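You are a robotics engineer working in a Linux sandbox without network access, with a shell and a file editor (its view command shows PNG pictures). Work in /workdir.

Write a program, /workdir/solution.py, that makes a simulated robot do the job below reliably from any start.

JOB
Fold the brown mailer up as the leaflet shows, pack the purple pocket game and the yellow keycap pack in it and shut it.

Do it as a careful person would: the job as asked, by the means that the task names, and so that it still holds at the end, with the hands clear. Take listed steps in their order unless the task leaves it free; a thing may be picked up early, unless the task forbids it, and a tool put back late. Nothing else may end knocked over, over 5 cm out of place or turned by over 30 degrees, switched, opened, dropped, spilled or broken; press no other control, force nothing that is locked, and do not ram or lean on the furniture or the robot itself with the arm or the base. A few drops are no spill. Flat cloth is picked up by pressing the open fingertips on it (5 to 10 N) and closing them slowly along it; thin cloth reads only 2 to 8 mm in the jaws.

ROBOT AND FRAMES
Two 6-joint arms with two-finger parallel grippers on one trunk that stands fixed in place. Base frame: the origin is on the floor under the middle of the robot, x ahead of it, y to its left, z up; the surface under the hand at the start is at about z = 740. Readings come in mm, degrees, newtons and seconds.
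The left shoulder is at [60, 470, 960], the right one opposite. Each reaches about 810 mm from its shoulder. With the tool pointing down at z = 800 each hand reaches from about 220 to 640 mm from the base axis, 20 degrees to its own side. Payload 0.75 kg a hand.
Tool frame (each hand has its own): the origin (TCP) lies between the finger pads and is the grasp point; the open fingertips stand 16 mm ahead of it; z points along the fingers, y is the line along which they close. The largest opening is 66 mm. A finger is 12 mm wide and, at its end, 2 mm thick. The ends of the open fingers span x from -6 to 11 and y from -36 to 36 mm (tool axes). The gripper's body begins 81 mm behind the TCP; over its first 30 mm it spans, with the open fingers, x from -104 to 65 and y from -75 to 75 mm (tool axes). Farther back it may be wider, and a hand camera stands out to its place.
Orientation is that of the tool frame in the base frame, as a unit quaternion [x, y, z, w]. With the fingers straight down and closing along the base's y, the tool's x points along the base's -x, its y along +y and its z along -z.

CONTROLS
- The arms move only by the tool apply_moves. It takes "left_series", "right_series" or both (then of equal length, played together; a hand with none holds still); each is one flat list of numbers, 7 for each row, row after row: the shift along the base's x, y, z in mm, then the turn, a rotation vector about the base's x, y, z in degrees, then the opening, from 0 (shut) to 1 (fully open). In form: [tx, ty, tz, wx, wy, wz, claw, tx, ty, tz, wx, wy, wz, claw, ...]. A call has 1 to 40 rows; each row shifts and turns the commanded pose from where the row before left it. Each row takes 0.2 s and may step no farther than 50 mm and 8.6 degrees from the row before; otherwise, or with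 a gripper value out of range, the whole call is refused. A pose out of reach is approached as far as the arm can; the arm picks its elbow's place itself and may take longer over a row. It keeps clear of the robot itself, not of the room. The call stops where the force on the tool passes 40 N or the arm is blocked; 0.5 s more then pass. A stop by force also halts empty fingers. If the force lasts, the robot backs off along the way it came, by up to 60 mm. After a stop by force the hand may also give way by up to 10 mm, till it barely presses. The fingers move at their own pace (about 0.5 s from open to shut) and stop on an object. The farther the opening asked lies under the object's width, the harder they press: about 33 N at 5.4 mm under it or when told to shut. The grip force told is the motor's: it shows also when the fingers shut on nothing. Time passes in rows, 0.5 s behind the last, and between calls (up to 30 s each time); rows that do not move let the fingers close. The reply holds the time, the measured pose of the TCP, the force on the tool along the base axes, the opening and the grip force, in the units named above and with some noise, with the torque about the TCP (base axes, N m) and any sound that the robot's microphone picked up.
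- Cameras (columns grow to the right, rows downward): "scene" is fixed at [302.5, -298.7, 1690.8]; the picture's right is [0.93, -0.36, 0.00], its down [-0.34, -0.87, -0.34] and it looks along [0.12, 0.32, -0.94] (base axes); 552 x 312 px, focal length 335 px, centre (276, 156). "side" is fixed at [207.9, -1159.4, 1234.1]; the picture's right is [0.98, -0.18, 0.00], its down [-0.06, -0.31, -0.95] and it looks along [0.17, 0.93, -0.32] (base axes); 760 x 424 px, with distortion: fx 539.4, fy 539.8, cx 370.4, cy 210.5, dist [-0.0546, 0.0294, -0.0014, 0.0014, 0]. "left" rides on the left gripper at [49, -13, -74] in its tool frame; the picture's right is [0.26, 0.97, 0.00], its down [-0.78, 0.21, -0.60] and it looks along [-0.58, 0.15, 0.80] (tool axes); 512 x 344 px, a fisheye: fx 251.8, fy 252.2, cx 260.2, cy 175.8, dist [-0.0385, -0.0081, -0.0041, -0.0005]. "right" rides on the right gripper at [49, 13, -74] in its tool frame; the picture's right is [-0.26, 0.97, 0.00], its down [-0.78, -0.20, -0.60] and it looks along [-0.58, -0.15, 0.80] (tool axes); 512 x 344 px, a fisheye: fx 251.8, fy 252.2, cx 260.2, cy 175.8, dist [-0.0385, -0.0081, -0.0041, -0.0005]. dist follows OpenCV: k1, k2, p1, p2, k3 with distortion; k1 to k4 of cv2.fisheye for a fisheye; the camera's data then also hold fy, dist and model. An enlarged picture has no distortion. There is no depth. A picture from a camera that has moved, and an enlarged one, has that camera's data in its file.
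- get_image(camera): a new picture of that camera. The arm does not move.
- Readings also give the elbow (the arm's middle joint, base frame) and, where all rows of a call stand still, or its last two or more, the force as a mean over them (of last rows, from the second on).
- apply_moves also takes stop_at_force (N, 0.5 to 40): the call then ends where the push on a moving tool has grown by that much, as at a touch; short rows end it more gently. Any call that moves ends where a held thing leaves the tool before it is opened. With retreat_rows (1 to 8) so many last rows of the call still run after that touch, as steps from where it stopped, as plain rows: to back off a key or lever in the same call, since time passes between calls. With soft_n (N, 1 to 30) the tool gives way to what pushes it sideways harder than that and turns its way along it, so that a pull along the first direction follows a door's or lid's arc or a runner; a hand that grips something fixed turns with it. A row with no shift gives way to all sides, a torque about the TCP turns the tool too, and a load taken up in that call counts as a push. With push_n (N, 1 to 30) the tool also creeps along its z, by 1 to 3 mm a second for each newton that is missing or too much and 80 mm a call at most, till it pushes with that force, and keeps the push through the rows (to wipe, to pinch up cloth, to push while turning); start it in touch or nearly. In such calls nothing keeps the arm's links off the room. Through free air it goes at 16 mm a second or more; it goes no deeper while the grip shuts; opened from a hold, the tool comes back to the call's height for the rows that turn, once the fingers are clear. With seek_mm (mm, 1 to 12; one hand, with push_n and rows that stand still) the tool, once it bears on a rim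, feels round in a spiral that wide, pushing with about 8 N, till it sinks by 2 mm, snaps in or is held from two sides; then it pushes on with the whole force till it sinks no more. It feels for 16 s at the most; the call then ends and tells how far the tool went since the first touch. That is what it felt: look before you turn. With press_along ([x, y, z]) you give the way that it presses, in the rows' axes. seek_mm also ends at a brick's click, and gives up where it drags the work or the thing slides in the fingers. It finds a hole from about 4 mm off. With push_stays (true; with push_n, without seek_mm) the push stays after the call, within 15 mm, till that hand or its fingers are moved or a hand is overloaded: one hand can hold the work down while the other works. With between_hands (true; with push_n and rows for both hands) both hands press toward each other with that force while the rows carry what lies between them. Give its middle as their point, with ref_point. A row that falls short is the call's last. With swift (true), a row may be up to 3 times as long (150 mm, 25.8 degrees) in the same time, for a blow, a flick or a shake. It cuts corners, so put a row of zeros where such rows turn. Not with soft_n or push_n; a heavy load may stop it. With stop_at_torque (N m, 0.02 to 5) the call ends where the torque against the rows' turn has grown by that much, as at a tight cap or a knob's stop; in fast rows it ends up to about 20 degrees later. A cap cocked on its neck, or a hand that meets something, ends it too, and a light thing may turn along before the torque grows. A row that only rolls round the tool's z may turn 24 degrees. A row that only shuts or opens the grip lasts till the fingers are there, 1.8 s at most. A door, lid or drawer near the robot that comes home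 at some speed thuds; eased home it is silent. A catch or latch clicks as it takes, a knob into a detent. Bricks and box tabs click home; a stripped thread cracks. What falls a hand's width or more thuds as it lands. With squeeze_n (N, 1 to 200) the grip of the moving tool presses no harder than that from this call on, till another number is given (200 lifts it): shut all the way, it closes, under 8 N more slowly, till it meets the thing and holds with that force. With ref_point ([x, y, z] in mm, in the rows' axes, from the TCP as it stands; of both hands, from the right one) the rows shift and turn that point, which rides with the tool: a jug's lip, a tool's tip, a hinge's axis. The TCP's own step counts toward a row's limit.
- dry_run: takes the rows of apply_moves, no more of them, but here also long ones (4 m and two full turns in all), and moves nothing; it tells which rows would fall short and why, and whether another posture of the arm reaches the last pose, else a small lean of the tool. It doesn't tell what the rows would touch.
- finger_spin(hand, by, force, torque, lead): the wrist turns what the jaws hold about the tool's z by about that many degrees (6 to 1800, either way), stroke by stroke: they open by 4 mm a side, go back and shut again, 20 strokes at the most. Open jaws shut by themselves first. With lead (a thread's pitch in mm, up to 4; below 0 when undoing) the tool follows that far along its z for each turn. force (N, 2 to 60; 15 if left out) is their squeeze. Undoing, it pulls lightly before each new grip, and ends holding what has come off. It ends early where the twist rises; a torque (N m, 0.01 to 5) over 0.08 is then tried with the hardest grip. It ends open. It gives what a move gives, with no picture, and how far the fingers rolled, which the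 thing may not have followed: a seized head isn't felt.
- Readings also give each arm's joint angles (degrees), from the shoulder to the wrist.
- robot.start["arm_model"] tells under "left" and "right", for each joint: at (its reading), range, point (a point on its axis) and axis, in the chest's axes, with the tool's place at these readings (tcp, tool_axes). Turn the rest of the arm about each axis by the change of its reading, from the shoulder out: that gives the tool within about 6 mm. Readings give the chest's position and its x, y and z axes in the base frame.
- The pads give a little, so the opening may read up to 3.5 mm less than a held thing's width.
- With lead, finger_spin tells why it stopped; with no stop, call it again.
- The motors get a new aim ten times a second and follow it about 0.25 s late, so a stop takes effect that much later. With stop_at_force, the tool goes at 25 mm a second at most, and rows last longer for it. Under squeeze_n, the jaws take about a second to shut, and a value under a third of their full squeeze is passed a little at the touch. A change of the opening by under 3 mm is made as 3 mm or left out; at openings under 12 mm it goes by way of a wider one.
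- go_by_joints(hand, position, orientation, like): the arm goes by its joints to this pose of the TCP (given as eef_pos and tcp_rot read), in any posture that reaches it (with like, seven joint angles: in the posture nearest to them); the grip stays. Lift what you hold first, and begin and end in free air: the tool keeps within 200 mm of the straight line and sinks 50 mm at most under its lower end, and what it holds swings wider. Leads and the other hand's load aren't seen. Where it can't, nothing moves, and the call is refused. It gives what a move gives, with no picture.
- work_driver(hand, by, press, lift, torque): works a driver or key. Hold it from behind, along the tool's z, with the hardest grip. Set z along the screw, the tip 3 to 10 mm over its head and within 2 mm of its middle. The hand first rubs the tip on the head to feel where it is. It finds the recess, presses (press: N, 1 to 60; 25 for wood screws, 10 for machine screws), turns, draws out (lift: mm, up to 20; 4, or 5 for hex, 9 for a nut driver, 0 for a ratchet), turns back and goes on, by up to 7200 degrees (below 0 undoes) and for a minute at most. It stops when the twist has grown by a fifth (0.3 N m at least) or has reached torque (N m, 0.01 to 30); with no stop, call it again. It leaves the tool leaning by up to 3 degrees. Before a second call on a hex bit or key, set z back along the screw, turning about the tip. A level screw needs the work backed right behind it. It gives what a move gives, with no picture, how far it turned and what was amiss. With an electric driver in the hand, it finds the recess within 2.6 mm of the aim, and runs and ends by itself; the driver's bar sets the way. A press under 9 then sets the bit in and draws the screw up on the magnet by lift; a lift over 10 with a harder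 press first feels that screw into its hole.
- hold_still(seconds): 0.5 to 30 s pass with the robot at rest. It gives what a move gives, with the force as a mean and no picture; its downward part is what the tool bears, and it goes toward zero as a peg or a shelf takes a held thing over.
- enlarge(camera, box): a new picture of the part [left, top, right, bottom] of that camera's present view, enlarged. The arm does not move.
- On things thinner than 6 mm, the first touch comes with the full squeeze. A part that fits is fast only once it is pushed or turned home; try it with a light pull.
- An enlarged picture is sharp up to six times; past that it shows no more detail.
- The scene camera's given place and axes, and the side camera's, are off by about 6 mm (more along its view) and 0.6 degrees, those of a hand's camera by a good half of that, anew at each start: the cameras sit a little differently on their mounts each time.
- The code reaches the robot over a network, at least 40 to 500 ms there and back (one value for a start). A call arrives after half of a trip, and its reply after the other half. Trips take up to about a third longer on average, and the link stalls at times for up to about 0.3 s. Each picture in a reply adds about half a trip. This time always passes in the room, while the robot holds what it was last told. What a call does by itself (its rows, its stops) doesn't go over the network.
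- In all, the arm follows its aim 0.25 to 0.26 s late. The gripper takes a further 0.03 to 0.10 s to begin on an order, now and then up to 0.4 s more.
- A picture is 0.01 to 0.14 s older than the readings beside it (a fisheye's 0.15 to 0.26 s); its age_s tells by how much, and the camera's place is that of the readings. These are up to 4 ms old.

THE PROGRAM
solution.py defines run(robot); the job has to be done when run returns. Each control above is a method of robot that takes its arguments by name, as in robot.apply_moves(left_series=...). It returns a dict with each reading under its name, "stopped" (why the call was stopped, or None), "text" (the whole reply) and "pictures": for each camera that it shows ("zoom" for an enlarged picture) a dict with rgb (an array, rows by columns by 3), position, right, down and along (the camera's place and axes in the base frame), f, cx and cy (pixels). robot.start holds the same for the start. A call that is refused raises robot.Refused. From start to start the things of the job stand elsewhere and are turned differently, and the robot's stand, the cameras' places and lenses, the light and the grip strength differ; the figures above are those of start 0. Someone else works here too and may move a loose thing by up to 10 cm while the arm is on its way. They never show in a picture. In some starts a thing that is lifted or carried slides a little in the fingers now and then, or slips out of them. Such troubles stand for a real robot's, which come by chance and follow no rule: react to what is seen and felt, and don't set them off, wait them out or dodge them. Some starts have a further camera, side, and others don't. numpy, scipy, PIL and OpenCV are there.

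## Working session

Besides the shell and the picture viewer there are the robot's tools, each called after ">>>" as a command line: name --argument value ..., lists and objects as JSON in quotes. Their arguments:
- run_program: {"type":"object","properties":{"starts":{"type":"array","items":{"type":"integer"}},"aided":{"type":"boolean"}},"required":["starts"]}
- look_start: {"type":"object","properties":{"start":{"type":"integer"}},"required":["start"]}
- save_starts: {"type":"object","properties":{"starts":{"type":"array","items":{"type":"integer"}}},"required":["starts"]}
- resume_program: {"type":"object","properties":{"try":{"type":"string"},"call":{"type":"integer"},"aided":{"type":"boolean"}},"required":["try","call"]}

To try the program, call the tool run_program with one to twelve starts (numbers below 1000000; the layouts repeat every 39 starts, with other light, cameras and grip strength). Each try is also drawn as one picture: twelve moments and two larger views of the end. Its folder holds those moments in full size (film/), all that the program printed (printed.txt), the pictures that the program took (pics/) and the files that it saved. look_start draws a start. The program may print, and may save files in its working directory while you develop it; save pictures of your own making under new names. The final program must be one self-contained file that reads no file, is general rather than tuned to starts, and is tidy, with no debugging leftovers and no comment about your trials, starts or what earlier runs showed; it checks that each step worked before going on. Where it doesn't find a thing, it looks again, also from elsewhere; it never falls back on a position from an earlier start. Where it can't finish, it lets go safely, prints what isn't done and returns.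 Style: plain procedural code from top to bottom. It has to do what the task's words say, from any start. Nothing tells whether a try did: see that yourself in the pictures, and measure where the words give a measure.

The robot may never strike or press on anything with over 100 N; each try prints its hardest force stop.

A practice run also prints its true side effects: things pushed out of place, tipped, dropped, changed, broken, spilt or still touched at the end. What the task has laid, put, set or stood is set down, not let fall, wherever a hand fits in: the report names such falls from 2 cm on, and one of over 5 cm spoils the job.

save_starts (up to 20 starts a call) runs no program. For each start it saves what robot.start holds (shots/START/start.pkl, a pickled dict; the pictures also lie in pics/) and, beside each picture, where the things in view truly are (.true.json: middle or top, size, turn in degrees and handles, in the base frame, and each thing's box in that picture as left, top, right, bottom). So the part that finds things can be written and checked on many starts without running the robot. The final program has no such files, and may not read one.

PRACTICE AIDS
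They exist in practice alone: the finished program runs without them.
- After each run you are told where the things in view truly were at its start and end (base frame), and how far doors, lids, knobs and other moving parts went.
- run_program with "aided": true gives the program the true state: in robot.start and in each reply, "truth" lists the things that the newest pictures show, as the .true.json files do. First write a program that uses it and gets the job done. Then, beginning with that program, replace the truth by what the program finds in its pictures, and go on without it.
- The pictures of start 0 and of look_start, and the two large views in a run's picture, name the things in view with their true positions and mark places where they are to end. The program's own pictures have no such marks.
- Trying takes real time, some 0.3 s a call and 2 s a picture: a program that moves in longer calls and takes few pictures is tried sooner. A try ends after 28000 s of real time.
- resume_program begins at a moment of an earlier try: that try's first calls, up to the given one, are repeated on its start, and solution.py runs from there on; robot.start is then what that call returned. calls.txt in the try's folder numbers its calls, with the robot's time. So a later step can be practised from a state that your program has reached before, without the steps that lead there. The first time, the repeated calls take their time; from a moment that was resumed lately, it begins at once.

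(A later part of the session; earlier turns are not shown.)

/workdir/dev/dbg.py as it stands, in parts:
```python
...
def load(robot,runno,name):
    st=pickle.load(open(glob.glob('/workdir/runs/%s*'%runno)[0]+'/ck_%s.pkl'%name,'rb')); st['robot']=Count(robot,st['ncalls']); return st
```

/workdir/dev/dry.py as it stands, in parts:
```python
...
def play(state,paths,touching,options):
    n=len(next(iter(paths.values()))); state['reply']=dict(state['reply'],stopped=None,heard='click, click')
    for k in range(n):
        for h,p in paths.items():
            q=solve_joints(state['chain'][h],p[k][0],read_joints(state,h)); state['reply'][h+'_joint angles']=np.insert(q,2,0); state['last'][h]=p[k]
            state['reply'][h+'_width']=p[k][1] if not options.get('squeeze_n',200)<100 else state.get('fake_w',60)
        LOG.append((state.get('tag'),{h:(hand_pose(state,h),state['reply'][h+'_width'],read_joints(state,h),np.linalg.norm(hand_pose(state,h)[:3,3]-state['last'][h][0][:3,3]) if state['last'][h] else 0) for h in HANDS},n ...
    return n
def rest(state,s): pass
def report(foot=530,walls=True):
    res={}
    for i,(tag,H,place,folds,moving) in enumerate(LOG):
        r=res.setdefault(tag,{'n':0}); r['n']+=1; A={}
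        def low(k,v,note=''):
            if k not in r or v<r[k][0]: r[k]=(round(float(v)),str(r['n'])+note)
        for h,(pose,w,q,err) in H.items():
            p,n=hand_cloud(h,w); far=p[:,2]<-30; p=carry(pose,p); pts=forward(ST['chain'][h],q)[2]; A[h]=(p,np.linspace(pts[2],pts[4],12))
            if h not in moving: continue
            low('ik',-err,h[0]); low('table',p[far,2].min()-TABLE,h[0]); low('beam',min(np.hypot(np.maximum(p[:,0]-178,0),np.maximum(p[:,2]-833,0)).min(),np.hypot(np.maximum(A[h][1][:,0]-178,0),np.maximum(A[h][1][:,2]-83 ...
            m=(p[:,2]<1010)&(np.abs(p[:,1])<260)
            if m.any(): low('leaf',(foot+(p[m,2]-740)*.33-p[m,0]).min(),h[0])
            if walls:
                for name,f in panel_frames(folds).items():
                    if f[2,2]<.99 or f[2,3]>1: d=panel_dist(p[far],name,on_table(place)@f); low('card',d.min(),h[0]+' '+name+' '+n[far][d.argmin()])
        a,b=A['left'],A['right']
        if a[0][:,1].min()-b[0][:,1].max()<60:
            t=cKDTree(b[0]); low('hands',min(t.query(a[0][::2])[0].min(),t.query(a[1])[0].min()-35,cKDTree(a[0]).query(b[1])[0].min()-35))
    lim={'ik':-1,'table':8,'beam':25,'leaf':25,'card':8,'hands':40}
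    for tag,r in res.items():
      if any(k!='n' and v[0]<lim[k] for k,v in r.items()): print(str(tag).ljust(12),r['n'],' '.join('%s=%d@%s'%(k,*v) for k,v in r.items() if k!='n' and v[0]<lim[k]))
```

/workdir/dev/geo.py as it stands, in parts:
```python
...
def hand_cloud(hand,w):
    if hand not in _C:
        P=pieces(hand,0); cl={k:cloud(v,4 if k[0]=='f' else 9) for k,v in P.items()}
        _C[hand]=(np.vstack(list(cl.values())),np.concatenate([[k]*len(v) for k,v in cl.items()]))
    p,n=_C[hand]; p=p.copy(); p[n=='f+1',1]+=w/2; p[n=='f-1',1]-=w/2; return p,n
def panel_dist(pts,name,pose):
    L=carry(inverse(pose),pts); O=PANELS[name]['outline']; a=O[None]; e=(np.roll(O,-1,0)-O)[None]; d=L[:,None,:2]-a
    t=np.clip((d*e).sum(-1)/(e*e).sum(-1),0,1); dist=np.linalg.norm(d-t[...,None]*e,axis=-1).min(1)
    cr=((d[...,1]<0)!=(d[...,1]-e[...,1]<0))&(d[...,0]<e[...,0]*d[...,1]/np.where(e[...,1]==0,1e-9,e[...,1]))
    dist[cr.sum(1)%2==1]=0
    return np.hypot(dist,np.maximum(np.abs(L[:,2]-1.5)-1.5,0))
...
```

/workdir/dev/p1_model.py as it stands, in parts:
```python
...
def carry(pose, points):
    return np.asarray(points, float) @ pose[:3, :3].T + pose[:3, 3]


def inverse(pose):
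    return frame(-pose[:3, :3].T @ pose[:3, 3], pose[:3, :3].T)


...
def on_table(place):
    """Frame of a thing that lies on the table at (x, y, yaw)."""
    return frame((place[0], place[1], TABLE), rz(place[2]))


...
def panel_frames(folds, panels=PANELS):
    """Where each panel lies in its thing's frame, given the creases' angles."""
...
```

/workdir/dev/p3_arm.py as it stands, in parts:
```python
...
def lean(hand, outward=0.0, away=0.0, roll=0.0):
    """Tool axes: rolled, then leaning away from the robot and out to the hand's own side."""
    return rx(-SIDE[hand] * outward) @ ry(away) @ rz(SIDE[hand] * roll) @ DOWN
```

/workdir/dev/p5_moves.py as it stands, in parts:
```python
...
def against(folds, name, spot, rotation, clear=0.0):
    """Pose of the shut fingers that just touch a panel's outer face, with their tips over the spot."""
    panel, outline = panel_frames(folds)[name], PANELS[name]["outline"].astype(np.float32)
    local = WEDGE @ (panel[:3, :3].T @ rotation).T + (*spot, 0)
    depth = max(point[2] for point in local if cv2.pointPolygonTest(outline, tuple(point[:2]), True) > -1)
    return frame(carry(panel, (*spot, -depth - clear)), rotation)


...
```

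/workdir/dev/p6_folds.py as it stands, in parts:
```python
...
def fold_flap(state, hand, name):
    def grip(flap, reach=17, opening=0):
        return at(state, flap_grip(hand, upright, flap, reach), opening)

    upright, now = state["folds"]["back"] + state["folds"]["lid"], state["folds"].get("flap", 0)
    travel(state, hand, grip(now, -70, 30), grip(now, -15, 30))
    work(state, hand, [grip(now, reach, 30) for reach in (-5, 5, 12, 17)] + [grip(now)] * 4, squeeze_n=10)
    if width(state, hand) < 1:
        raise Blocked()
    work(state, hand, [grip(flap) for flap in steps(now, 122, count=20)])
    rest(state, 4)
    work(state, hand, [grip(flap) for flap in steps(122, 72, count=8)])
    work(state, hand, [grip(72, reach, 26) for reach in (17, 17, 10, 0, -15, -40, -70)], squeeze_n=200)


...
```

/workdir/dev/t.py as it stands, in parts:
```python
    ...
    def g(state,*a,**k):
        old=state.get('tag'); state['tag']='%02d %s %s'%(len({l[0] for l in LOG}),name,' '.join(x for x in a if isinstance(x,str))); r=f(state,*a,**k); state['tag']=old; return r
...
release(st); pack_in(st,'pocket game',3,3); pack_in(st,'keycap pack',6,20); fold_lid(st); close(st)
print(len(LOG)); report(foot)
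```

```bash
cd /workdir; cat dev/mk.sh; cat dev/geo.py; cat dev/f1.py; cat dev/mont.py; ls; ls runs | tail -5
```

```text
#!/bin/bash
cd /workdir; cat dev/p[0-9]_*.py dev/dbg.py "$@" > solution.py; python3 -m py_compile solution.py
import pickle,sys,glob,itertools
from scipy.spatial import ConvexHull,cKDTree
for _f in sorted(glob.glob('/workdir/dev/p[0-9]_*.py')): exec(open(_f).read())
np.set_printoptions(suppress=True,linewidth=200,precision=1)
def box(x,y,d): return np.array([(a,b,-c) for a in x for b in y for c in d],float)
def pieces(hand,w):
    P={}
    for s in (1,-1):
        v=[]
        for d,xl,xh,yi,yo in ((0,-5,7,0,1.5),(56,-23,24,4.4,26),(76,-30,30,6,28),(95,-30,30,7,28)):
            v+=[(x,s*(w/2+y),-d) for x in(xl,xh) for y in(yi,yo)]
        P['f%+d'%s]=np.array(v,float)
    P['rail']=np.vstack([box((-31,31),(-25,25),(95,114)),box((-18,18),(-74,74),(95,114))])
    c=-13*SIDE[hand]
    P['cam']=box((43,65),(c-10,c+10),(86,106)); P['stalk']=box((25,50),(c-4,c+4),(96,106))
    P['prop']=box((-90,-25),(-15,15),(120,152))
    P['house']=np.vstack([box((-104,-80),(-22,22),(100,150)),box((-130,-100),(-22,22),(115,160))])
    P['base']=box((-32,32),(-32,32),(114,216))
    return P
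def cloud(V,step=7):
    h=ConvexHull(V); out=[]
    for s in h.simplices:
        a,b,c=V[s]; n=int(max(np.linalg.norm(a-b),np.linalg.norm(a-c),np.linalg.norm(b-c))/step)+1
        out+=[a+(b-a)*i/n+(c-a)*j/n for i in range(n+1) for j in range(n+1-i)]
    out=np.array(out); _,k=np.unique(np.round(out/(step*.6)),axis=0,return_index=True); return np.vstack([V,out[k]])
_C={}
def hand_cloud(hand,w):
    if hand not in _C:
        P=pieces(hand,0); cl={k:cloud(v,4 if k[0]=='f' else 9) for k,v in P.items()}
        _C[hand]=(np.vstack(list(cl.values())),np.concatenate([[k]*len(v) for k,v in cl.items()]))
    p,n=_C[hand]; p=p.copy(); p[n=='f+1',1]+=w/2; p[n=='f-1',1]-=w/2; return p,n
def panel_dist(pts,name,pose):
    L=carry(inverse(pose),pts); O=PANELS[name]['outline']; a=O[None]; e=(np.roll(O,-1,0)-O)[None]; d=L[:,None,:2]-a
    t=np.clip((d*e).sum(-1)/(e*e).sum(-1),0,1); dist=np.linalg.norm(d-t[...,None]*e,axis=-1).min(1)
    cr=((d[...,1]<0)!=(d[...,1]-e[...,1]<0))&(d[...,0]<e[...,0]*d[...,1]/np.where(e[...,1]==0,1e-9,e[...,1]))
    dist[cr.sum(1)%2==1]=0
    return np.hypot(dist,np.maximum(np.abs(L[:,2]-1.5)-1.5,0))
class _R: start=pickle.load(open('/workdir/shots/20/start.pkl','rb'))
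ST=new_state(_R)
def joints(hand,pose,q=None):
    ch=ST['chain'][hand]; q=posture(ch,pose)
    T,_,pts=forward(ch,q); return q,np.linalg.norm(T[:3,3]-pose[:3,3])+np.linalg.norm(turn_vector(T[:3,:3]@pose[:3,:3].T)),pts
def arm_cloud(hand,pose,w,q=None):
    q,err,pts=joints(hand,pose,q); p,n=hand_cloud(hand,w)
    return q,err,carry(pose,p),n,np.linspace(pts[2],pts[4],16)
def check(M,folds,poses,skip=(),tipskip=14):
    """poses: hand->(pose in base, opening). returns dict of clearances"""
    out={}; A={}
    for h,(pose,w) in poses.items():
        q,err,p,n,fore=A[h]=arm_cloud(h,pose,w); loc=hand_cloud(h,w)[0]; far=loc[:,2]<-tipskip
        out[h[0]+' ik']=round(err,1); out[h[0]+' q']=q.round().astype(int).tolist()
        out[h[0]+' table']=round(p[far,2].min()-TABLE)
        out[h[0]+' beam']=round(np.hypot(np.maximum(p[:,0]-178,0),np.maximum(p[:,2]-833,0)).min())
        near=[]
        for name,f in panel_frames(folds).items():
            if name in skip or abs(f[2,2]-1)<1e-6 and abs(f[2,3])<1e-6: continue
            d=panel_dist(p[far],name,M@f); k=d.argmin(); near.append((round(d[k]),name,str(n[far][k])))
        out[h[0]+' near']=sorted(near)[:3]
    if len(A)==2:
        a,b=A['left'],A['right']; t=cKDTree(b[2])
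        out['hands']=round(min(t.query(a[2])[0].min(),t.query(a[4])[0].min()-35,cKDTree(a[2]).query(b[4])[0].min()-35,cKDTree(a[4]).query(b[4])[0].min()-70))
    return out
def draw(M,folds,poses,views=((0,0),(90,0),(0,90)),scale=.9,size=(400,330),title=''):
    ims=[]
    for az,el in views:
        R=np.array([[0,-1,0],[0,0,-1],[1,0,0.]])@ry(-el)@rz(-az); c=M[:3,3]+[0,0,100]
        im=np.full((size[1],size[0],3),255,np.uint8); items=[]
        for name,f in panel_frames(folds).items():
            O=PANELS[name]['outline']; V=carry(M@f,np.vstack([np.c_[O,0*O[:,0]],np.c_[O,0*O[:,0]+3]])); sh=.6+.4*abs((M@f)[:3,2]@[.3,.5,.8]); items.append((V,(110*sh,170*sh,220*sh)))
        items.append((np.array([(x,y,z) for x in(100,178) for y in(-300,300) for z in(760,833)],float),(215,215,215)))
        for h,(pose,w) in poses.items():
            for k,V in pieces(h,w).items(): items.append((carry(pose,V),(200,120,90) if h=='left' else (90,160,90)))
            pts=joints(h,pose)[2]; items.append((np.vstack([p+box((-25,25),(-25,25),(-25,25)) for p in(pts[2],pts[4])]),(170,170,170)))
        for V,col in sorted(items,key=lambda it:-((it[0].mean(0)-c)@R.T)[2]):
            uv=(((V-c)@R.T)[:,:2]*scale+np.array(size)/2).astype(np.int32); H=cv2.convexHull(uv); o=im.copy(); cv2.fillConvexPoly(o,H,col); im=cv2.addWeighted(o,.6,im,.4,0); cv2.polylines(im,[H],True,(40,40,40),1,cv2.LINE_AA)
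        cv2.putText(im,title,(4,14),0,.45,(0,0,255),1); ims.append(im)
    return np.hstack(ims)

def brief(c):
    return ' '.join('%s=%s'%(k,v if 'near' not in k else [(a,b.replace('left','l').replace('right','r'),d) for a,b,d in v[:2]]) for k,v in c.items() if not (k.endswith('ik') and v<1) and not (k.endswith('beam') and v>30) and not (k.endswith('table') and v>12))
def run(robot):
    st=new_state(Count(robot)); t0=time.process_time()
    try:
        views=calibrate(st); OUT['views']=slim(views); OUT['st']={k:v for k,v in st.items() if k!='robot'}
        print(st['place'],st['sizes'],time.process_time()-t0)
        for h in HANDS: print(h,st['offset'][h],st['mount'][h])
        ck(st,'a')
    finally: dump()
import pickle,numpy as np,cv2,sys,glob
d=sorted(glob.glob('/workdir/runs/*'))[-1] if sys.argv[1]=='last' else glob.glob('/workdir/runs/%s_*'%sys.argv[1])[0]
o=pickle.load(open(d+'/out.pkl','rb'))
nc=int(sys.argv[2]); w=int(sys.argv[3]); keys=sys.argv[4:] or [k for k in o if isinstance(o[k],dict) and 'rgb' in o[k]]
ims=[]
for k in keys:
    im=o[k]['rgb']; h=int(w*0.6); s=min(w/im.shape[1],h/im.shape[0]); im=cv2.resize(im,None,fx=s,fy=s,interpolation=cv2.INTER_AREA)
    c=np.zeros((h,w,3),np.uint8); c[:im.shape[0],:im.shape[1]]=im[:h,:w]
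    cv2.putText(c,k,(4,16),0,0.55,(255,0,0),2); ims.append(c)
while len(ims)%nc: ims.append(0*ims[0])
cv2.imwrite('/workdir/dev/m.png',np.vstack([np.hstack(ims[i:i+nc]) for i in range(0,len(ims),nc)])[:,:,::-1])
__pycache__
dev
pics
runs
shots
solution.py
start0
065_start20
066_start13
066_start20
066_start21
066_start24
```

View /workdir/start0/pics/000_scene.png

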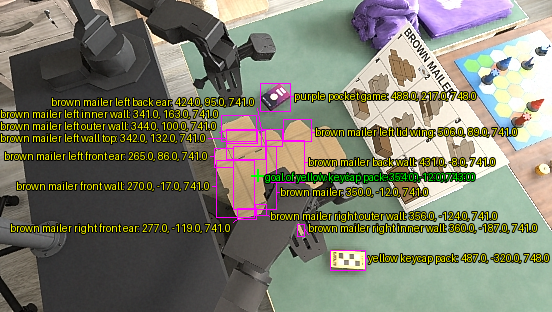

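```bash
cd /workdir/dev; python3 - <<'E'
s=open('dry.py').read()
s=s.replace("state['reply'][h+'_width']=p[k][1] if not options.get('squeeze_n',200)<100 else state.get('fake_w',60)","state['reply'][h+'_width']=max(p[k][1],2) if not (options.get('squeeze_n',200)<100 and (p[k][1]==15 or 'pick' in str(state.get('tag')))) else state.get('fake_w',60)")
open('dry.py','w').write(s)
s=open('p6_folds.py').read()
s=s.replace('state["folds"]["back"] + state["folds"]["lid"], state["folds"].get("flap", 0)','state["folds"]["back"] + state["folds"].get("lid", 0), state["folds"].get("flap", 0)')
open('p6_folds.py','w').write(s)
E
time python3 t.py 380 525 right
```

```text
right [249.3 -65.    0. ]
2162
08 hold left middle 28 beam=0@19l
09 slide     21 ik=-2@17l beam=0@1l
10 release   7 ik=-2@7l beam=24@4l
13 hold left side 33 beam=0@25l
16 swing_back right back 104 leaf=11@50r card=5@94r right wing f+1
17 slide     27 beam=0@1l card=7@23r right wing f-1
19 press_back right back 57 leaf=-99@17r card=0@18r right wing cam
20 stand_by right 12 leaf=-54@1r
21 hook right front 44 card=1@40r flap base
23 press_front right front 71 beam=19@15r card=5@55r lid rail
25 fold_in right right front ear 58 card=0@29r right front ear f+1
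27 fold_in right right back ear 53 leaf=-11@14r card=0@25r right back ear f-1
32 fold_in left left front ear 58 card=0@29l left front ear f-1
34 fold_in left left back ear 53 leaf=-11@14l card=0@25l left back ear f+1
36 hold right floor 28 card=5@28r right wing cam
39 hook left left inner 50 card=0@41l left wing cam
41 roll_side left left outer 80 card=0@63l flap house hands=15@59
43 release   7 card=5@1r right wing cam
46 hook right right inner 50 card=0@41r right wing cam
48 roll_side right right outer 80 card=0@63r flap house hands=15@59
61 fold_in left left wing 50 leaf=12@13l card=0@33l lid f+1
63 hold left rim 28 card=5@20l left wing f-1
66 fold_in right right wing 50 leaf=12@13r card=0@33r lid f-1
68 release   7 card=5@3l left wing f-1
71 shut_lid right lid 71 card=0@22r flap f-1 hands=34@50
72 release   7 hands=14@5
74 stand_by right 9 card=0@1r flap f-1
real	1m32.686s
user	1m16.724s
sys	0m16.133s
```

```bash
cd /workdir/dev; cat side.py; cat e16.py | head -50; cat x4_moves.py | head -90
```

```text
def side_pose(hand, upper, opening, tilt):
    """The upper, later inner, fingertip stands at (v, z) of the hand's own side."""
    s = SIDE[hand]
    rotation = lean(hand, tilt, np.interp(tilt, (8, 18, 30), (-30, -20, -8)))
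    point = (np.interp(tilt, (2, 7), (5, -1)), s * upper[0], upper[1])
    return finger_at(point, rotation, opening, rx(-s * tilt) @ (0, s, 0)), opening


def inner_spot(outer, top, inner, along):
    """(v, z) of a point on the inner wall's outer face, that far from its crease."""
    frames = panel_frames({"left outer": outer, "left top": top, "left inner": inner})
    return carry(frames["left inner"], (0, 147.1 + along, 0))[1:]


def carry_pose(hand, outer, top, inner, opening, tilt):
    """The upper finger bears the inner wall's free edge, and further on its face."""
    slope = np.radians(max(outer + top + inner, 113 - tilt))
    tip = inner_spot(outer, top, inner, 54.6) - 12 * np.array([np.cos(slope), np.sin(slope)])
    return side_pose(hand, tip, opening, tilt)


def roll_pose(hand, top, inner, along, tilt):
    """One fingertip backs the outer wall, the other bears on the inner wall."""
    upper = inner_spot(90, top, inner, along)
    return side_pose(hand, upper, (84.7 - upper[0]) / np.cos(np.radians(tilt)), tilt)


CARRY_KEYS = [(0, 1, 15, 0, 48), (3, 5, 21, 0, 50), (15, 9, 24, 0, 54), (35, 14, 28, 10, 56), (60, 23, 32, 45, 52),
              (80, 31, 36, 60, 45), (88, 40, 38, 56, 32)]
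ROLL_KEYS = [(48, 40, 40, 24), (68, 40, 37, 15), (88, 40, 37, 7), (94, 50, 44, 2), (85, 80, 42, 2), (72, 108, 42, 2)]


def floor_hold(hand):
    return frame((-4, SIDE[hand] * 97, 3.5), lean(hand, -2.5, -8, 180))


def hold_floor(st,h,force=22):
    H=floor_hold(h)
    move(st,30,**{h:[at(st,shifted(H,(0,SIDE[h]*30,120)),60),at(st,shifted(H,(0,0,70)),60)]}); press_down(st,h,H,60,force); rp(st,'hold',h)


def roll_side(st,h):
    s=SIDE[h]; R=lean(h,0,-3,180)
    move(st,30,**{h:[at(st,frame((-10,s*185,100),R),66)]})
    hook(st,h,h+' inner',(0,s*201.7),R,29,gap=6)
    S=lambda v,z,op,t: at(st,*side_pose(h,(v,z),op,t))
    C=lambda *k: at(st,*carry_pose(h,*k))
    Q=lambda *k: at(st,*roll_pose(h,*k))
    move(st,30,**{h:[at(st,frame((-10,s*200,100),R),0),S(215,70,0,46),S(212,12,0,46)]}); st['robot'].get_image(camera='scene')
    K=CARRY_KEYS
    follow(st,{h:[S(*k) for k in steps((212,12,0,46),(207,5,0,47),(196,4,0,48),count=3)]+[C(*k) for k in steps(*K[:4],count=4)]},HANDS); rp(st,'35',h)
    follow(st,{h:[C(*k) for k in steps(*K[3:],count=5)]},HANDS); rp(st,'88',h)
    K=ROLL_KEYS
    follow(st,{h:[Q(*K[0])]+[Q(*k) for k in steps(*K[:4],count=4)]},HANDS); rp(st,'144',h)
    pose=roll_pose(h,*K[-1])[0]
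    follow(st,{h:[Q(*k) for k in steps(*K[3:],count=5)]+[at(st,pose,0)]*3},HANDS); rp(st,'pinch',h)
    for f in (14,22,28):
        follow(st,{h:[at(st,shifted(pose,(0,0,-3)),0,(0,0,-f*k)) for k in (.6,.8,1,1)]},HANDS); rp(st,'f%d'%f,h)
        if 'click' in st['reply']['text']: print(st['reply'].get('heard')); break
    follow(st,{h:[at(st,pose,0)]+[at(st,pose,24)]*2+[at(st,shifted(pose,(0,0,z)),24) for z in (8,25,45,65,85)]},HANDS); rp(st,'free',h)
def ear(st,h,wall,F,top=138):
    s=SIDE[h]; name=h+' '+wall+' ear'; sg={'front':-1,'back':1}[wall]
    def A(a,clear=0,r=None):
        away=np.interp(a,(50,130),{'front':(-15,6),'back':(-12,-24)}[wall])
        r=r or np.interp(a,(60,top),(24,14))
        return against({**F,name:a},name,(sg*(52.5+r),s*119),lean(h,48,away),clear)
    pre=shifted(A(-25,8),(0,s*45,35))
    move(st,30,**{h:[at(st,frame((-40 if wall=='front' else 10,s*190,130),pre[:3,:3]),0),at(st,pre,0),at(st,A(-25,8),0)]})
    st['robot'].get_image(camera='scene')
    follow(st,{h:[at(st,A(*k)) for k in steps((-25,8),(-25,0),count=2)+steps((-25,0),(65,0),(top,0),count=8)]},HANDS); rp(st,'top',h)
    wait(st,4)
    follow(st,{h:[at(st,A(*k,14)) for k in steps((top,0),(65,4),count=8)]+[at(st,shifted(A(65,4,14),(0,s*d,d*.8))) for d in (15,40,70)]},HANDS)
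def hold(st,h,force=26):
    s=SIDE[h]; H=frame((0,s*134,2),lean(h,33,0,90))
    move(st,30,**{h:[at(st,shifted(H,(0,s*40,90)),60),at(st,shifted(H,(0,0,25)),60)]}); press_down(st,h,H,60,force); rp(st,'hold',h)
def run(robot):
    st=load(robot,'028','a'); p=lambda *a: P(st,*a)
    try:
        h='right'; o='left'; s=-1
        H=frame((0,-s*134,2),lean(o,33,0,90))
        follow(st,{o:[at(st,H,60,(0,0,-f)) for f in (23,26)]},HANDS)
        def B(a,clear=0,f=0): return at(st,against({'back':a},'back',(102,s*58),lean(h,np.interp(a,(90,140),(52,30)),np.interp(a,(90,140),(22,6))),clear),0,(0,0,-f))
        pre=B(77,14)
        move(st,30,**{h:[at(st,frame((-40,s*200,130),lean(h,40,0,0))),row(shifted(pre[0],(0,s*110,50))),pre]}); st['robot'].get_image(camera='scene')
        follow(st,{h:[B(*k) for k in steps((77,14),(77,0),count=3)+steps((77,0),(115,0),(138,0),count=6)]},HANDS)
        for a,f in ((146,8),(152,14),(156,19),(159,23)):
            follow(st,{h:[B(a,0,f)]*2},HANDS); rp(st,'f%d'%f,h)
        wait(st,3); rp(st,'wait',h)
        follow(st,{h:[B(*k) for k in steps((159,0,23),(140,0,0),count=3)+steps((140,0),(110,0),(88,10),count=5)]+[row(shifted(B(88,10)[0],(0,s*d,d*.4))) for d in (20,50,80,110)]},HANDS); rp(st,'free',h); ck(st,'a')
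        st['place']=trueplace(st['reply'])
        Rf=lean(h,25,-15,-90); v=-s*50
        def E(psi,d,op,out=0,dz=0): return at(st,finger_at(carry(about_crease('front',psi),(-109.5,v,0))+Rf[:,2]*d+[-out,0,dz],Rf,op,(1,0,0)),op)
        def T(r,psi,op,dz=0,f=0): return at(st,finger_at(carry(about_crease('front',psi),(-52.5-r,v,0))+[0,0,dz],Rf,op,(1,0,0)),op,(0,0,-f))
        move(st,30,**{h:[at(st,frame((-60,s*200,130),lean(h,40,0,0)),50),E(12,7,50,8,90),E(12,7,50,8,30),E(12,8,50,8)]}); st['robot'].get_image(camera='scene')
        follow(st,{h:[E(*k) for k in steps((12,8,50,8),(12,8,50,0),count=2)+steps((12,8,50,0),(45,7,50,0),count=8)]},HANDS)
        follow(st,{h:[E(*k) for k in steps((45,7,50),(72,13,50),count=7)]+[T(*k) for k in steps((44,75,50),(46,120,30),(50,140,24),count=7)]},HANDS); rp(st,'140',h)
        for a,f in ((146,8),(152,14),(156,19),(159,23)):
            follow(st,{h:[T(50,a,24,0,f)]*2},HANDS); rp(st,'f%d'%f,h)
        wait(st,3); rp(st,'wait',h)
        follow(st,{h:[T(*k) for k in steps((50,159,24,0,23),(48,141,28,0,0),count=3)+steps((48,141,28),(46,110,40),(50,80,50),count=5)]+[T(50,80,50,dz) for dz in (15,35,60)]},HANDS); rp(st,'free',h)
        ck(st,'b')
        st['place']=trueplace(st['reply']); F={'front':88,'back':88}
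        for wall in ('front','back'): ear(st,'right',wall,F)
        hold(st,'right',18); lift(st,'left',(0,40,90))
        for wall in ('front','back'): ear(st,'left',wall,F)
        move(st,left=[at(st,frame((-40,260,150),lean('left',20)))])
        snap(st,'free','scene',(0,0,30),170); wait(st,.5); rep(st,'end')
        ck(st,'c')
    finally: dump()


# ---------------------------------------------------------------- poses in the mailer frame

def lean(hand, outward=0.0, away=0.0, roll=0.0):
    """Tool axes: rolled, then leaning away from the robot and out to the hand's own side (degrees)."""
    return rx(-SIDE[hand] * outward) @ ry(away) @ rz(SIDE[hand] * roll) @ DOWN


def finger_at(point, rotation, opening, toward):
    """Pose that puts one fingertip on the point; the other finger lies toward the given direction."""
    side = np.sign(rotation[:, 1] @ np.asarray(toward, float))
    return frame(np.asarray(point, float) + side * rotation[:, 1] * opening / 2, rotation)


def about_crease(name, angle):
    """Motion of a panel, whose parent lies flat, from flat to that angle."""
    return hinge(PANELS[name][1], PANELS[name][2], angle)


def shifted(pose, shift):
    return frame(pose[:3, 3] + np.asarray(shift, float), pose[:3, :3])


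def at(state, pose, opening=0.0, force=(0, 0, 0)):
    """A row whose pose and force are given in the mailer frame."""
    mailer = on_table(state["place"])
    return row(mailer @ pose, opening, mailer[:3, :3] @ np.asarray(force, float))


def steps(*keys, count=6):
    """Values in between the given tuples of numbers."""
    return [value for a, b in zip(keys, keys[1:]) for value in np.linspace(a, b, count + 1)[1:]]


def rest(state, seconds):
    state["reply"] = state["robot"].hold_still(seconds=seconds)


def press_down(state, hand, pose, opening, force):
    """Sets the fingertips down from just above the pose and presses there."""
    path = route(state, hand, [at(state, shifted(pose, (0, 0, 8)), opening)], 8)
    state["last"][hand] = path[-1]
    path += route(state, hand, [at(state, pose, opening)], 3)
    path += [at(state, pose, opening, (0, 0, -force * part)) for part in (0.3, 0.65, 1)]
    return follow(state, {hand: path}, HANDS)


def hook_pose(name, spot, rotation, angle, opening):
    """The inner finger stands on the spot; the hand is turned about it like the panel."""
    axis = PANELS[name][2]
    return finger_at((*spot, CARD - 1), turn(axis * angle) @ rotation, opening, np.cross([0, 0, 1], axis))


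def hook(state, hand, name, edge, rotation, angle, gap=5.0):
    """Raises a flat panel: one fingertip pins the card by the crease, the other lifts the free edge."""
    outward = np.cross([0, 0, 1], PANELS[name][2])
    spot = np.array(edge) + outward[:2] * (gap - WIDEST)
    flat = hook_pose(name, spot, rotation, -2.6, WIDEST)
    move(state, **{hand: [at(state, shifted(flat, (0, 0, 30)), WIDEST)]})
    press_down(state, hand, flat, WIDEST, 18); log = [tips(state, hand, outward)]
    path = [at(state, shifted(flat, -outward * gap / 2 * part), 15, (0, 0, -18)) for part in (0, 0.3, 0.6, 1, 1)]
    follow(state, {hand: path}, HANDS, squeeze_n=9); log += [tips(state, hand, outward)]
    width = state["reply"][hand + "_width"]
    poses = [hook_pose(name, spot, rotation, a, width) for a, in steps((-2.6,), (angle,), count=11)]
    follow(state, {hand: [at(state, pose, 15, (0, 0, -15)) for pose in poses]}, HANDS); log += [tips(state, hand, outward), now(state, name)]
    rest(state, 4)
    path = [at(state, poses[-1], WIDEST, (0, 0, -8))] * 3
    follow(state, {hand: path + [at(state, shifted(poses[-1], (0, 0, up)), WIDEST) for up in (0, 6, 20, 35)]}, HANDS, squeeze_n=200)
    print('hook', name, *log, 'rest', now(state, name), trueplace(state['reply']))


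def slide(state, hand, grip, opening, goal, also=None):
    """Slides the mailer to the goal under the fingertips, which already press on it."""
    start, goal = np.array(state["place"], float), np.array(goal, float)
    reach = np.linalg.norm(goal[:2] - start[:2]) + 2.5 * abs(goal[2] - start[2])
    paths = {hand: [at(state, grip, opening, (0, 0, -7))]}
    for place in steps(start, goal, count=int(reach / 7) + 2):
        state["place"] = place
        pose = on_table(place) @ grip
        way = pose[:3, 3] - paths[hand][-1][0][:3, 3]
        paths[hand].append(row(pose, opening, 3.5 * way / (np.linalg.norm(way) + 1e-6) + [0, 0, -7]))
        for other, (held, held_opening) in (also or {}).items():
            paths.setdefault(other, []).append(at(state, held, held_opening))
    paths[hand].append(at(state, grip, opening, (0, 0, -7)))
    return follow(state, paths, HANDS)


def wing_grip(hand, back, wing, reach):
    """Jaws astride the hand's own lid wing, with the tips that far from its crease."""
```

```bash
cd /workdir/dev; python3 - <<'E'
s=open('dry.py').read()
s=s.replace("low('beam',min(np.hypot(np.maximum(p[:,0]-178,0),np.maximum(p[:,2]-833,0)).min(),np.hypot(np.maximum(A[h][1][:,0]-178,0),np.maximum(A[h][1][:,2]-833,0)).min()-35),h[0])",
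"db=bd(p); low('beam',db.min(),h[0]+' '+n[db.argmin()]); low('beam',bd(A[h][1]).min()-35,h[0]+' forearm')")
s=s.replace("if m.any(): low('leaf',(foot+(p[m,2]-740)*.33-p[m,0]).min(),h[0])","if m.any(): dl=foot+(p[m,2]-740)*.33-p[m,0]; low('leaf',dl.min(),h[0]+' '+n[m][dl.argmin()]+str(p[m][dl.argmin()].astype(int)))")
s=s.replace("def report(foot=530,walls=True):","def bd(p):\n    a,b=p[:,0]-178,p[:,2]-833\n    return np.where((a<0)&(b<0),np.maximum(a,b),np.hypot(np.maximum(a,0),np.maximum(b,0)))\ndef report(foot=530,walls=True,only=None):")
s=s.replace("        r=res.setdefault(tag","        if only and not any(o in str(tag) for o in only): continue\n        r=res.setdefault(tag")
open('dry.py','w').write(s)
s=open('t.py').read()
s=s.replace("report(foot)","report(foot,only=sys.argv[4:])")
open('t.py','w').write(s)
E
export OMP_NUM_THREADS=1; time python3 t.py 380 525 right hold slide press_back swing 'back ear' wing 'front' | grep -v "^2"
python3 - <<'E'
import json,glob,numpy as np
out=[]
for s in range(39):
    f=glob.glob('/workdir/shots/%d/**/*scene*.true.json'%s,recursive=True)[0]
    t=json.load(open(f)); t=t if isinstance(t,list) else t['things']
    if s==0: print([x['name'] for x in t]); print([x for x in t if x['name']=='brown mailer'])
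    T={x['name']:x for x in t}
    m=T.get('brown mailer'); g=T.get('purple pocket game'); k=T.get('yellow keycap pack')
    print(s,m and (int(m['centre'][0]),int(m['centre'][1]),int(m['yaw']+90)),g and (int(g['centre'][0]),int(g['centre'][1])),k and (int(k['centre'][0]),int(k['centre'][1])),end=' | ')
E
```

```text
right [249.3 -65.    0. ]
08 hold left middle 28 beam=-6@28l house
09 slide     21 ik=-2@17l beam=-6@1l house
13 hold left side 33 beam=-1@25l rail
16 swing_back right back 104 leaf=11@50r cam[ 529 -220  787] card=5@94r right wing f+1
17 slide     27 beam=-1@1l rail card=7@23r right wing f-1
19 press_back right back 57 leaf=-99@17r house[ 653 -150  829] card=0@18r right wing cam
32 fold_in left left front ear 58 card=0@29l left front ear f-1
34 fold_in left left back ear 53 leaf=-11@14l rail[558 200 807] card=0@25l left back ear f+1
36 hold right floor 28 card=5@28r right wing cam
61 fold_in left left wing 50 leaf=12@13l rail[555 186 865] card=0@33l lid f+1
63 hold left rim 28 card=5@20l left wing f-1
66 fold_in right right wing 50 leaf=12@13r rail[ 555 -186  865] card=0@33r lid f-1
['brown mailer', 'purple pocket game', 'brown mailer inside', 'yellow keycap pack', 'brown mailer left wall top', 'brown mailer left outer wall', 'brown mailer left inner wall', 'brown mailer left front ear', 'brown mailer left back ear', 'brown mailer front wall', 'brown mailer back wall', 'brown mailer right inner wall', 'brown mailer right wall top', 'brown mailer left lid wing', 'brown mailer right outer wall', 'brown mailer right front ear']
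[{'name': 'brown mailer', 'centre': [350.0, -12.0, 741.0], 'size': [166.0, 105.0, 3.0], 'yaw': -87.0, 'tilt': 0, 'foot_top_z': [740.0, 743.0], 'box': [233, 146, 276, 209]}]
0 (350, -12, 3) (488, 217) (487, -320) | 1 (292, -172, 18) (256, 206) (287, -443) | 2 (294, -53, -18) (380, 218) (347, -359) | 3 (294, 67, -24) (349, 364) (343, -202) | 4 (355, 71, -19) (425, 307) (420, -333) | 5 (366, 60, 13) (431, 277) (366, -253) | 6 (268, -62, 9) (383, 259) (376, -308) | 7 (294, -93, 1) (379, 168) (443, -421) | 8 (257, 27, 19) (358, 352) (350, -292) | 9 (313, -56, 25) (393, 180) (370, -384) | 10 (303, 54, 7) (376, 297) (312, -266) | 11 (387, -142, -6) (396, 164) (469, -408) | 12 (384, -27, 34) (378, 184) (386, -367) | 13 (276, 10, 33) (374, 321) (299, -244) | 14 (371, 8, 27) (398, 309) (492, -316) | 15 (262, 19, -11) (349, 271) (347, -340) | 16 (310, 150, -6) (392, 378) (377, -197) | 17 (382, -112, -1) (358, 224) (408, -389) | 18 (324, -39, 29) (418, 261) (439, -338) | 19 (241, -157, -12) (337, 144) (312, -432) | 20 (316, -14, 2) (437, 232) (402, -379) | 21 (239, 41, 4) (269, 309) (281, -313) | 22 (239, -50, 7) (334, 266) (313, -324) | 23 (250, 110, 23) (312, 340) (324, -281) | 24 (296, -11, 35) (323, 333) (263, -246) | 25 (276, 47, 25) (344, 349) (391, -262) | 26 (360, 53, 20) (424, 329) (443, -219) | 27 (232, -96, 14) (262, 258) (331, -368) | 28 (349, -7, -23) (422, 313) (417, -337) | 29 (243, -21, -28) (280, 223) (330, -328) | 30 (270, 18, -36) (347, 372) (388, -258) | 31 (316, -57, -14) (419, 179) (363, -391) | 32 (293, 28, -31) (380, 317) (365, -301) | 33 (382, -56, -30) (415, 323) (405, -312) | 34 (323, -53, -1) (396, 322) (349, -324) | 35 (303, -77, -32) (334, 294) (351, -332) | 36 (274, 113, 2) (258, 372) (284, -276) | 37 (336, 2, 15) (440, 264) (402, -321) | 38 (298, -70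, -31) (279, 311) (304, -342) | 
real	0m43.679s
user	0m36.105s
sys	0m7.095s
```

```bash
cd /workdir/dev; export OMP_NUM_THREADS=1; cat > t2.py <<'E'
exec(open('/workdir/dev/geo.py').read())
h='right'; s=-1; M=on_table((380,0,0))
for ang in (78,90,105,120,140,159):
    F={'back':ang,'right wing':8}; fr=panel_frames(F); res=[]
    for roll in (-90,-70,-50):
      for tilt in (20,30,40,50,60):
        for away in (0,8,16,24,32):
            R=lean(h,tilt,away,roll); P=against(F,'back',(102,s*58),R)
            p,n=hand_cloud(h,0); far=p[:,2]<-22; p=carry(P,p)
            c=min((panel_dist(p[far],k,fr[k]).min(),k) for k in ('right wing','lid','flap','right back ear'))
            ext=(p[:,0]-.33*p[:,2]).max(); gap=-carry(inverse(fr['back']),P[:3,3])[2]
            res.append((round(min(c[0],8)-max(ext-125,0)/3-gap,1),roll,tilt,away,round(c[0]),c[1],round(ext),round(gap,1),round(p[far,2].min())))
    print(ang); [print('  ',r) for r in sorted(res)[::-1][:4]]
E
python3 t2.py
```

```text
78
   (np.float64(-6.6), -90, 20, 8, 0, 'flap', 117, np.float64(6.6), 64)
   (np.float64(-6.7), -90, 20, 16, 0, 'flap', 130, np.float64(4.9), 63)
   (np.float64(-7.8), -90, 30, 8, 0, 'flap', 122, np.float64(7.8), 60)
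   (np.float64(-7.9), -90, 40, 8, 0, 'flap', 125, np.float64(7.9), 56)
90
   (np.float64(-2.8), -90, 20, 16, 0, 'lid', 117, np.float64(2.8), 65)
   (np.float64(-3.4), -90, 30, 16, 0, 'lid', 121, np.float64(3.4), 61)
   (np.float64(-3.4), -90, 20, 24, 0, 'lid', 132, np.float64(1.4), 62)
   (np.float64(-3.9), -90, 40, 16, 0, 'lid', 125, np.float64(3.9), 57)
105
   (np.float64(5.1), -90, 20, 24, 7, 'lid', 119, np.float64(1.8), 62)
   (np.float64(4.7), -90, 30, 24, 7, 'right wing', 122, np.float64(2.1), 58)
   (np.float64(3.8), -90, 40, 24, 6, 'right wing', 126, np.float64(2.4), 54)
   (np.float64(3.5), -90, 20, 32, 10, 'lid', 134, np.float64(1.7), 59)
120
   (np.float64(6.1), -90, 20, 32, 16, 'right wing', 123, np.float64(1.9), 55)
   (np.float64(5.9), -90, 20, 24, 13, 'right wing', 109, np.float64(2.1), 58)
   (np.float64(5.7), -90, 20, 16, 9, 'right wing', 93, np.float64(2.3), 60)
   (np.float64(5.3), -90, 30, 32, 14, 'right wing', 126, np.float64(2.5), 52)
140
   (np.float64(5.9), -90, 20, 32, 20, 'right back ear', 112, np.float64(2.1), 45)
   (np.float64(5.8), -70, 20, 32, 19, 'right back ear', 113, np.float64(2.2), 46)
   (np.float64(5.7), -90, 20, 24, 18, 'right wing', 98, np.float64(2.3), 48)
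   (np.float64(5.5), -90, 20, 16, 16, 'right wing', 82, np.float64(2.5), 50)
159
   (np.float64(6.1), -50, 20, 24, 19, 'right back ear', 115, np.float64(1.9), 37)
   (np.float64(5.9), -70, 20, 32, 18, 'right back ear', 108, np.float64(2.1), 33)
   (np.float64(5.8), -70, 20, 24, 19, 'right back ear', 94, np.float64(2.2), 35)
   (np.float64(5.7), -90, 20, 24, 19, 'right back ear', 93, np.float64(2.3), 34)
```

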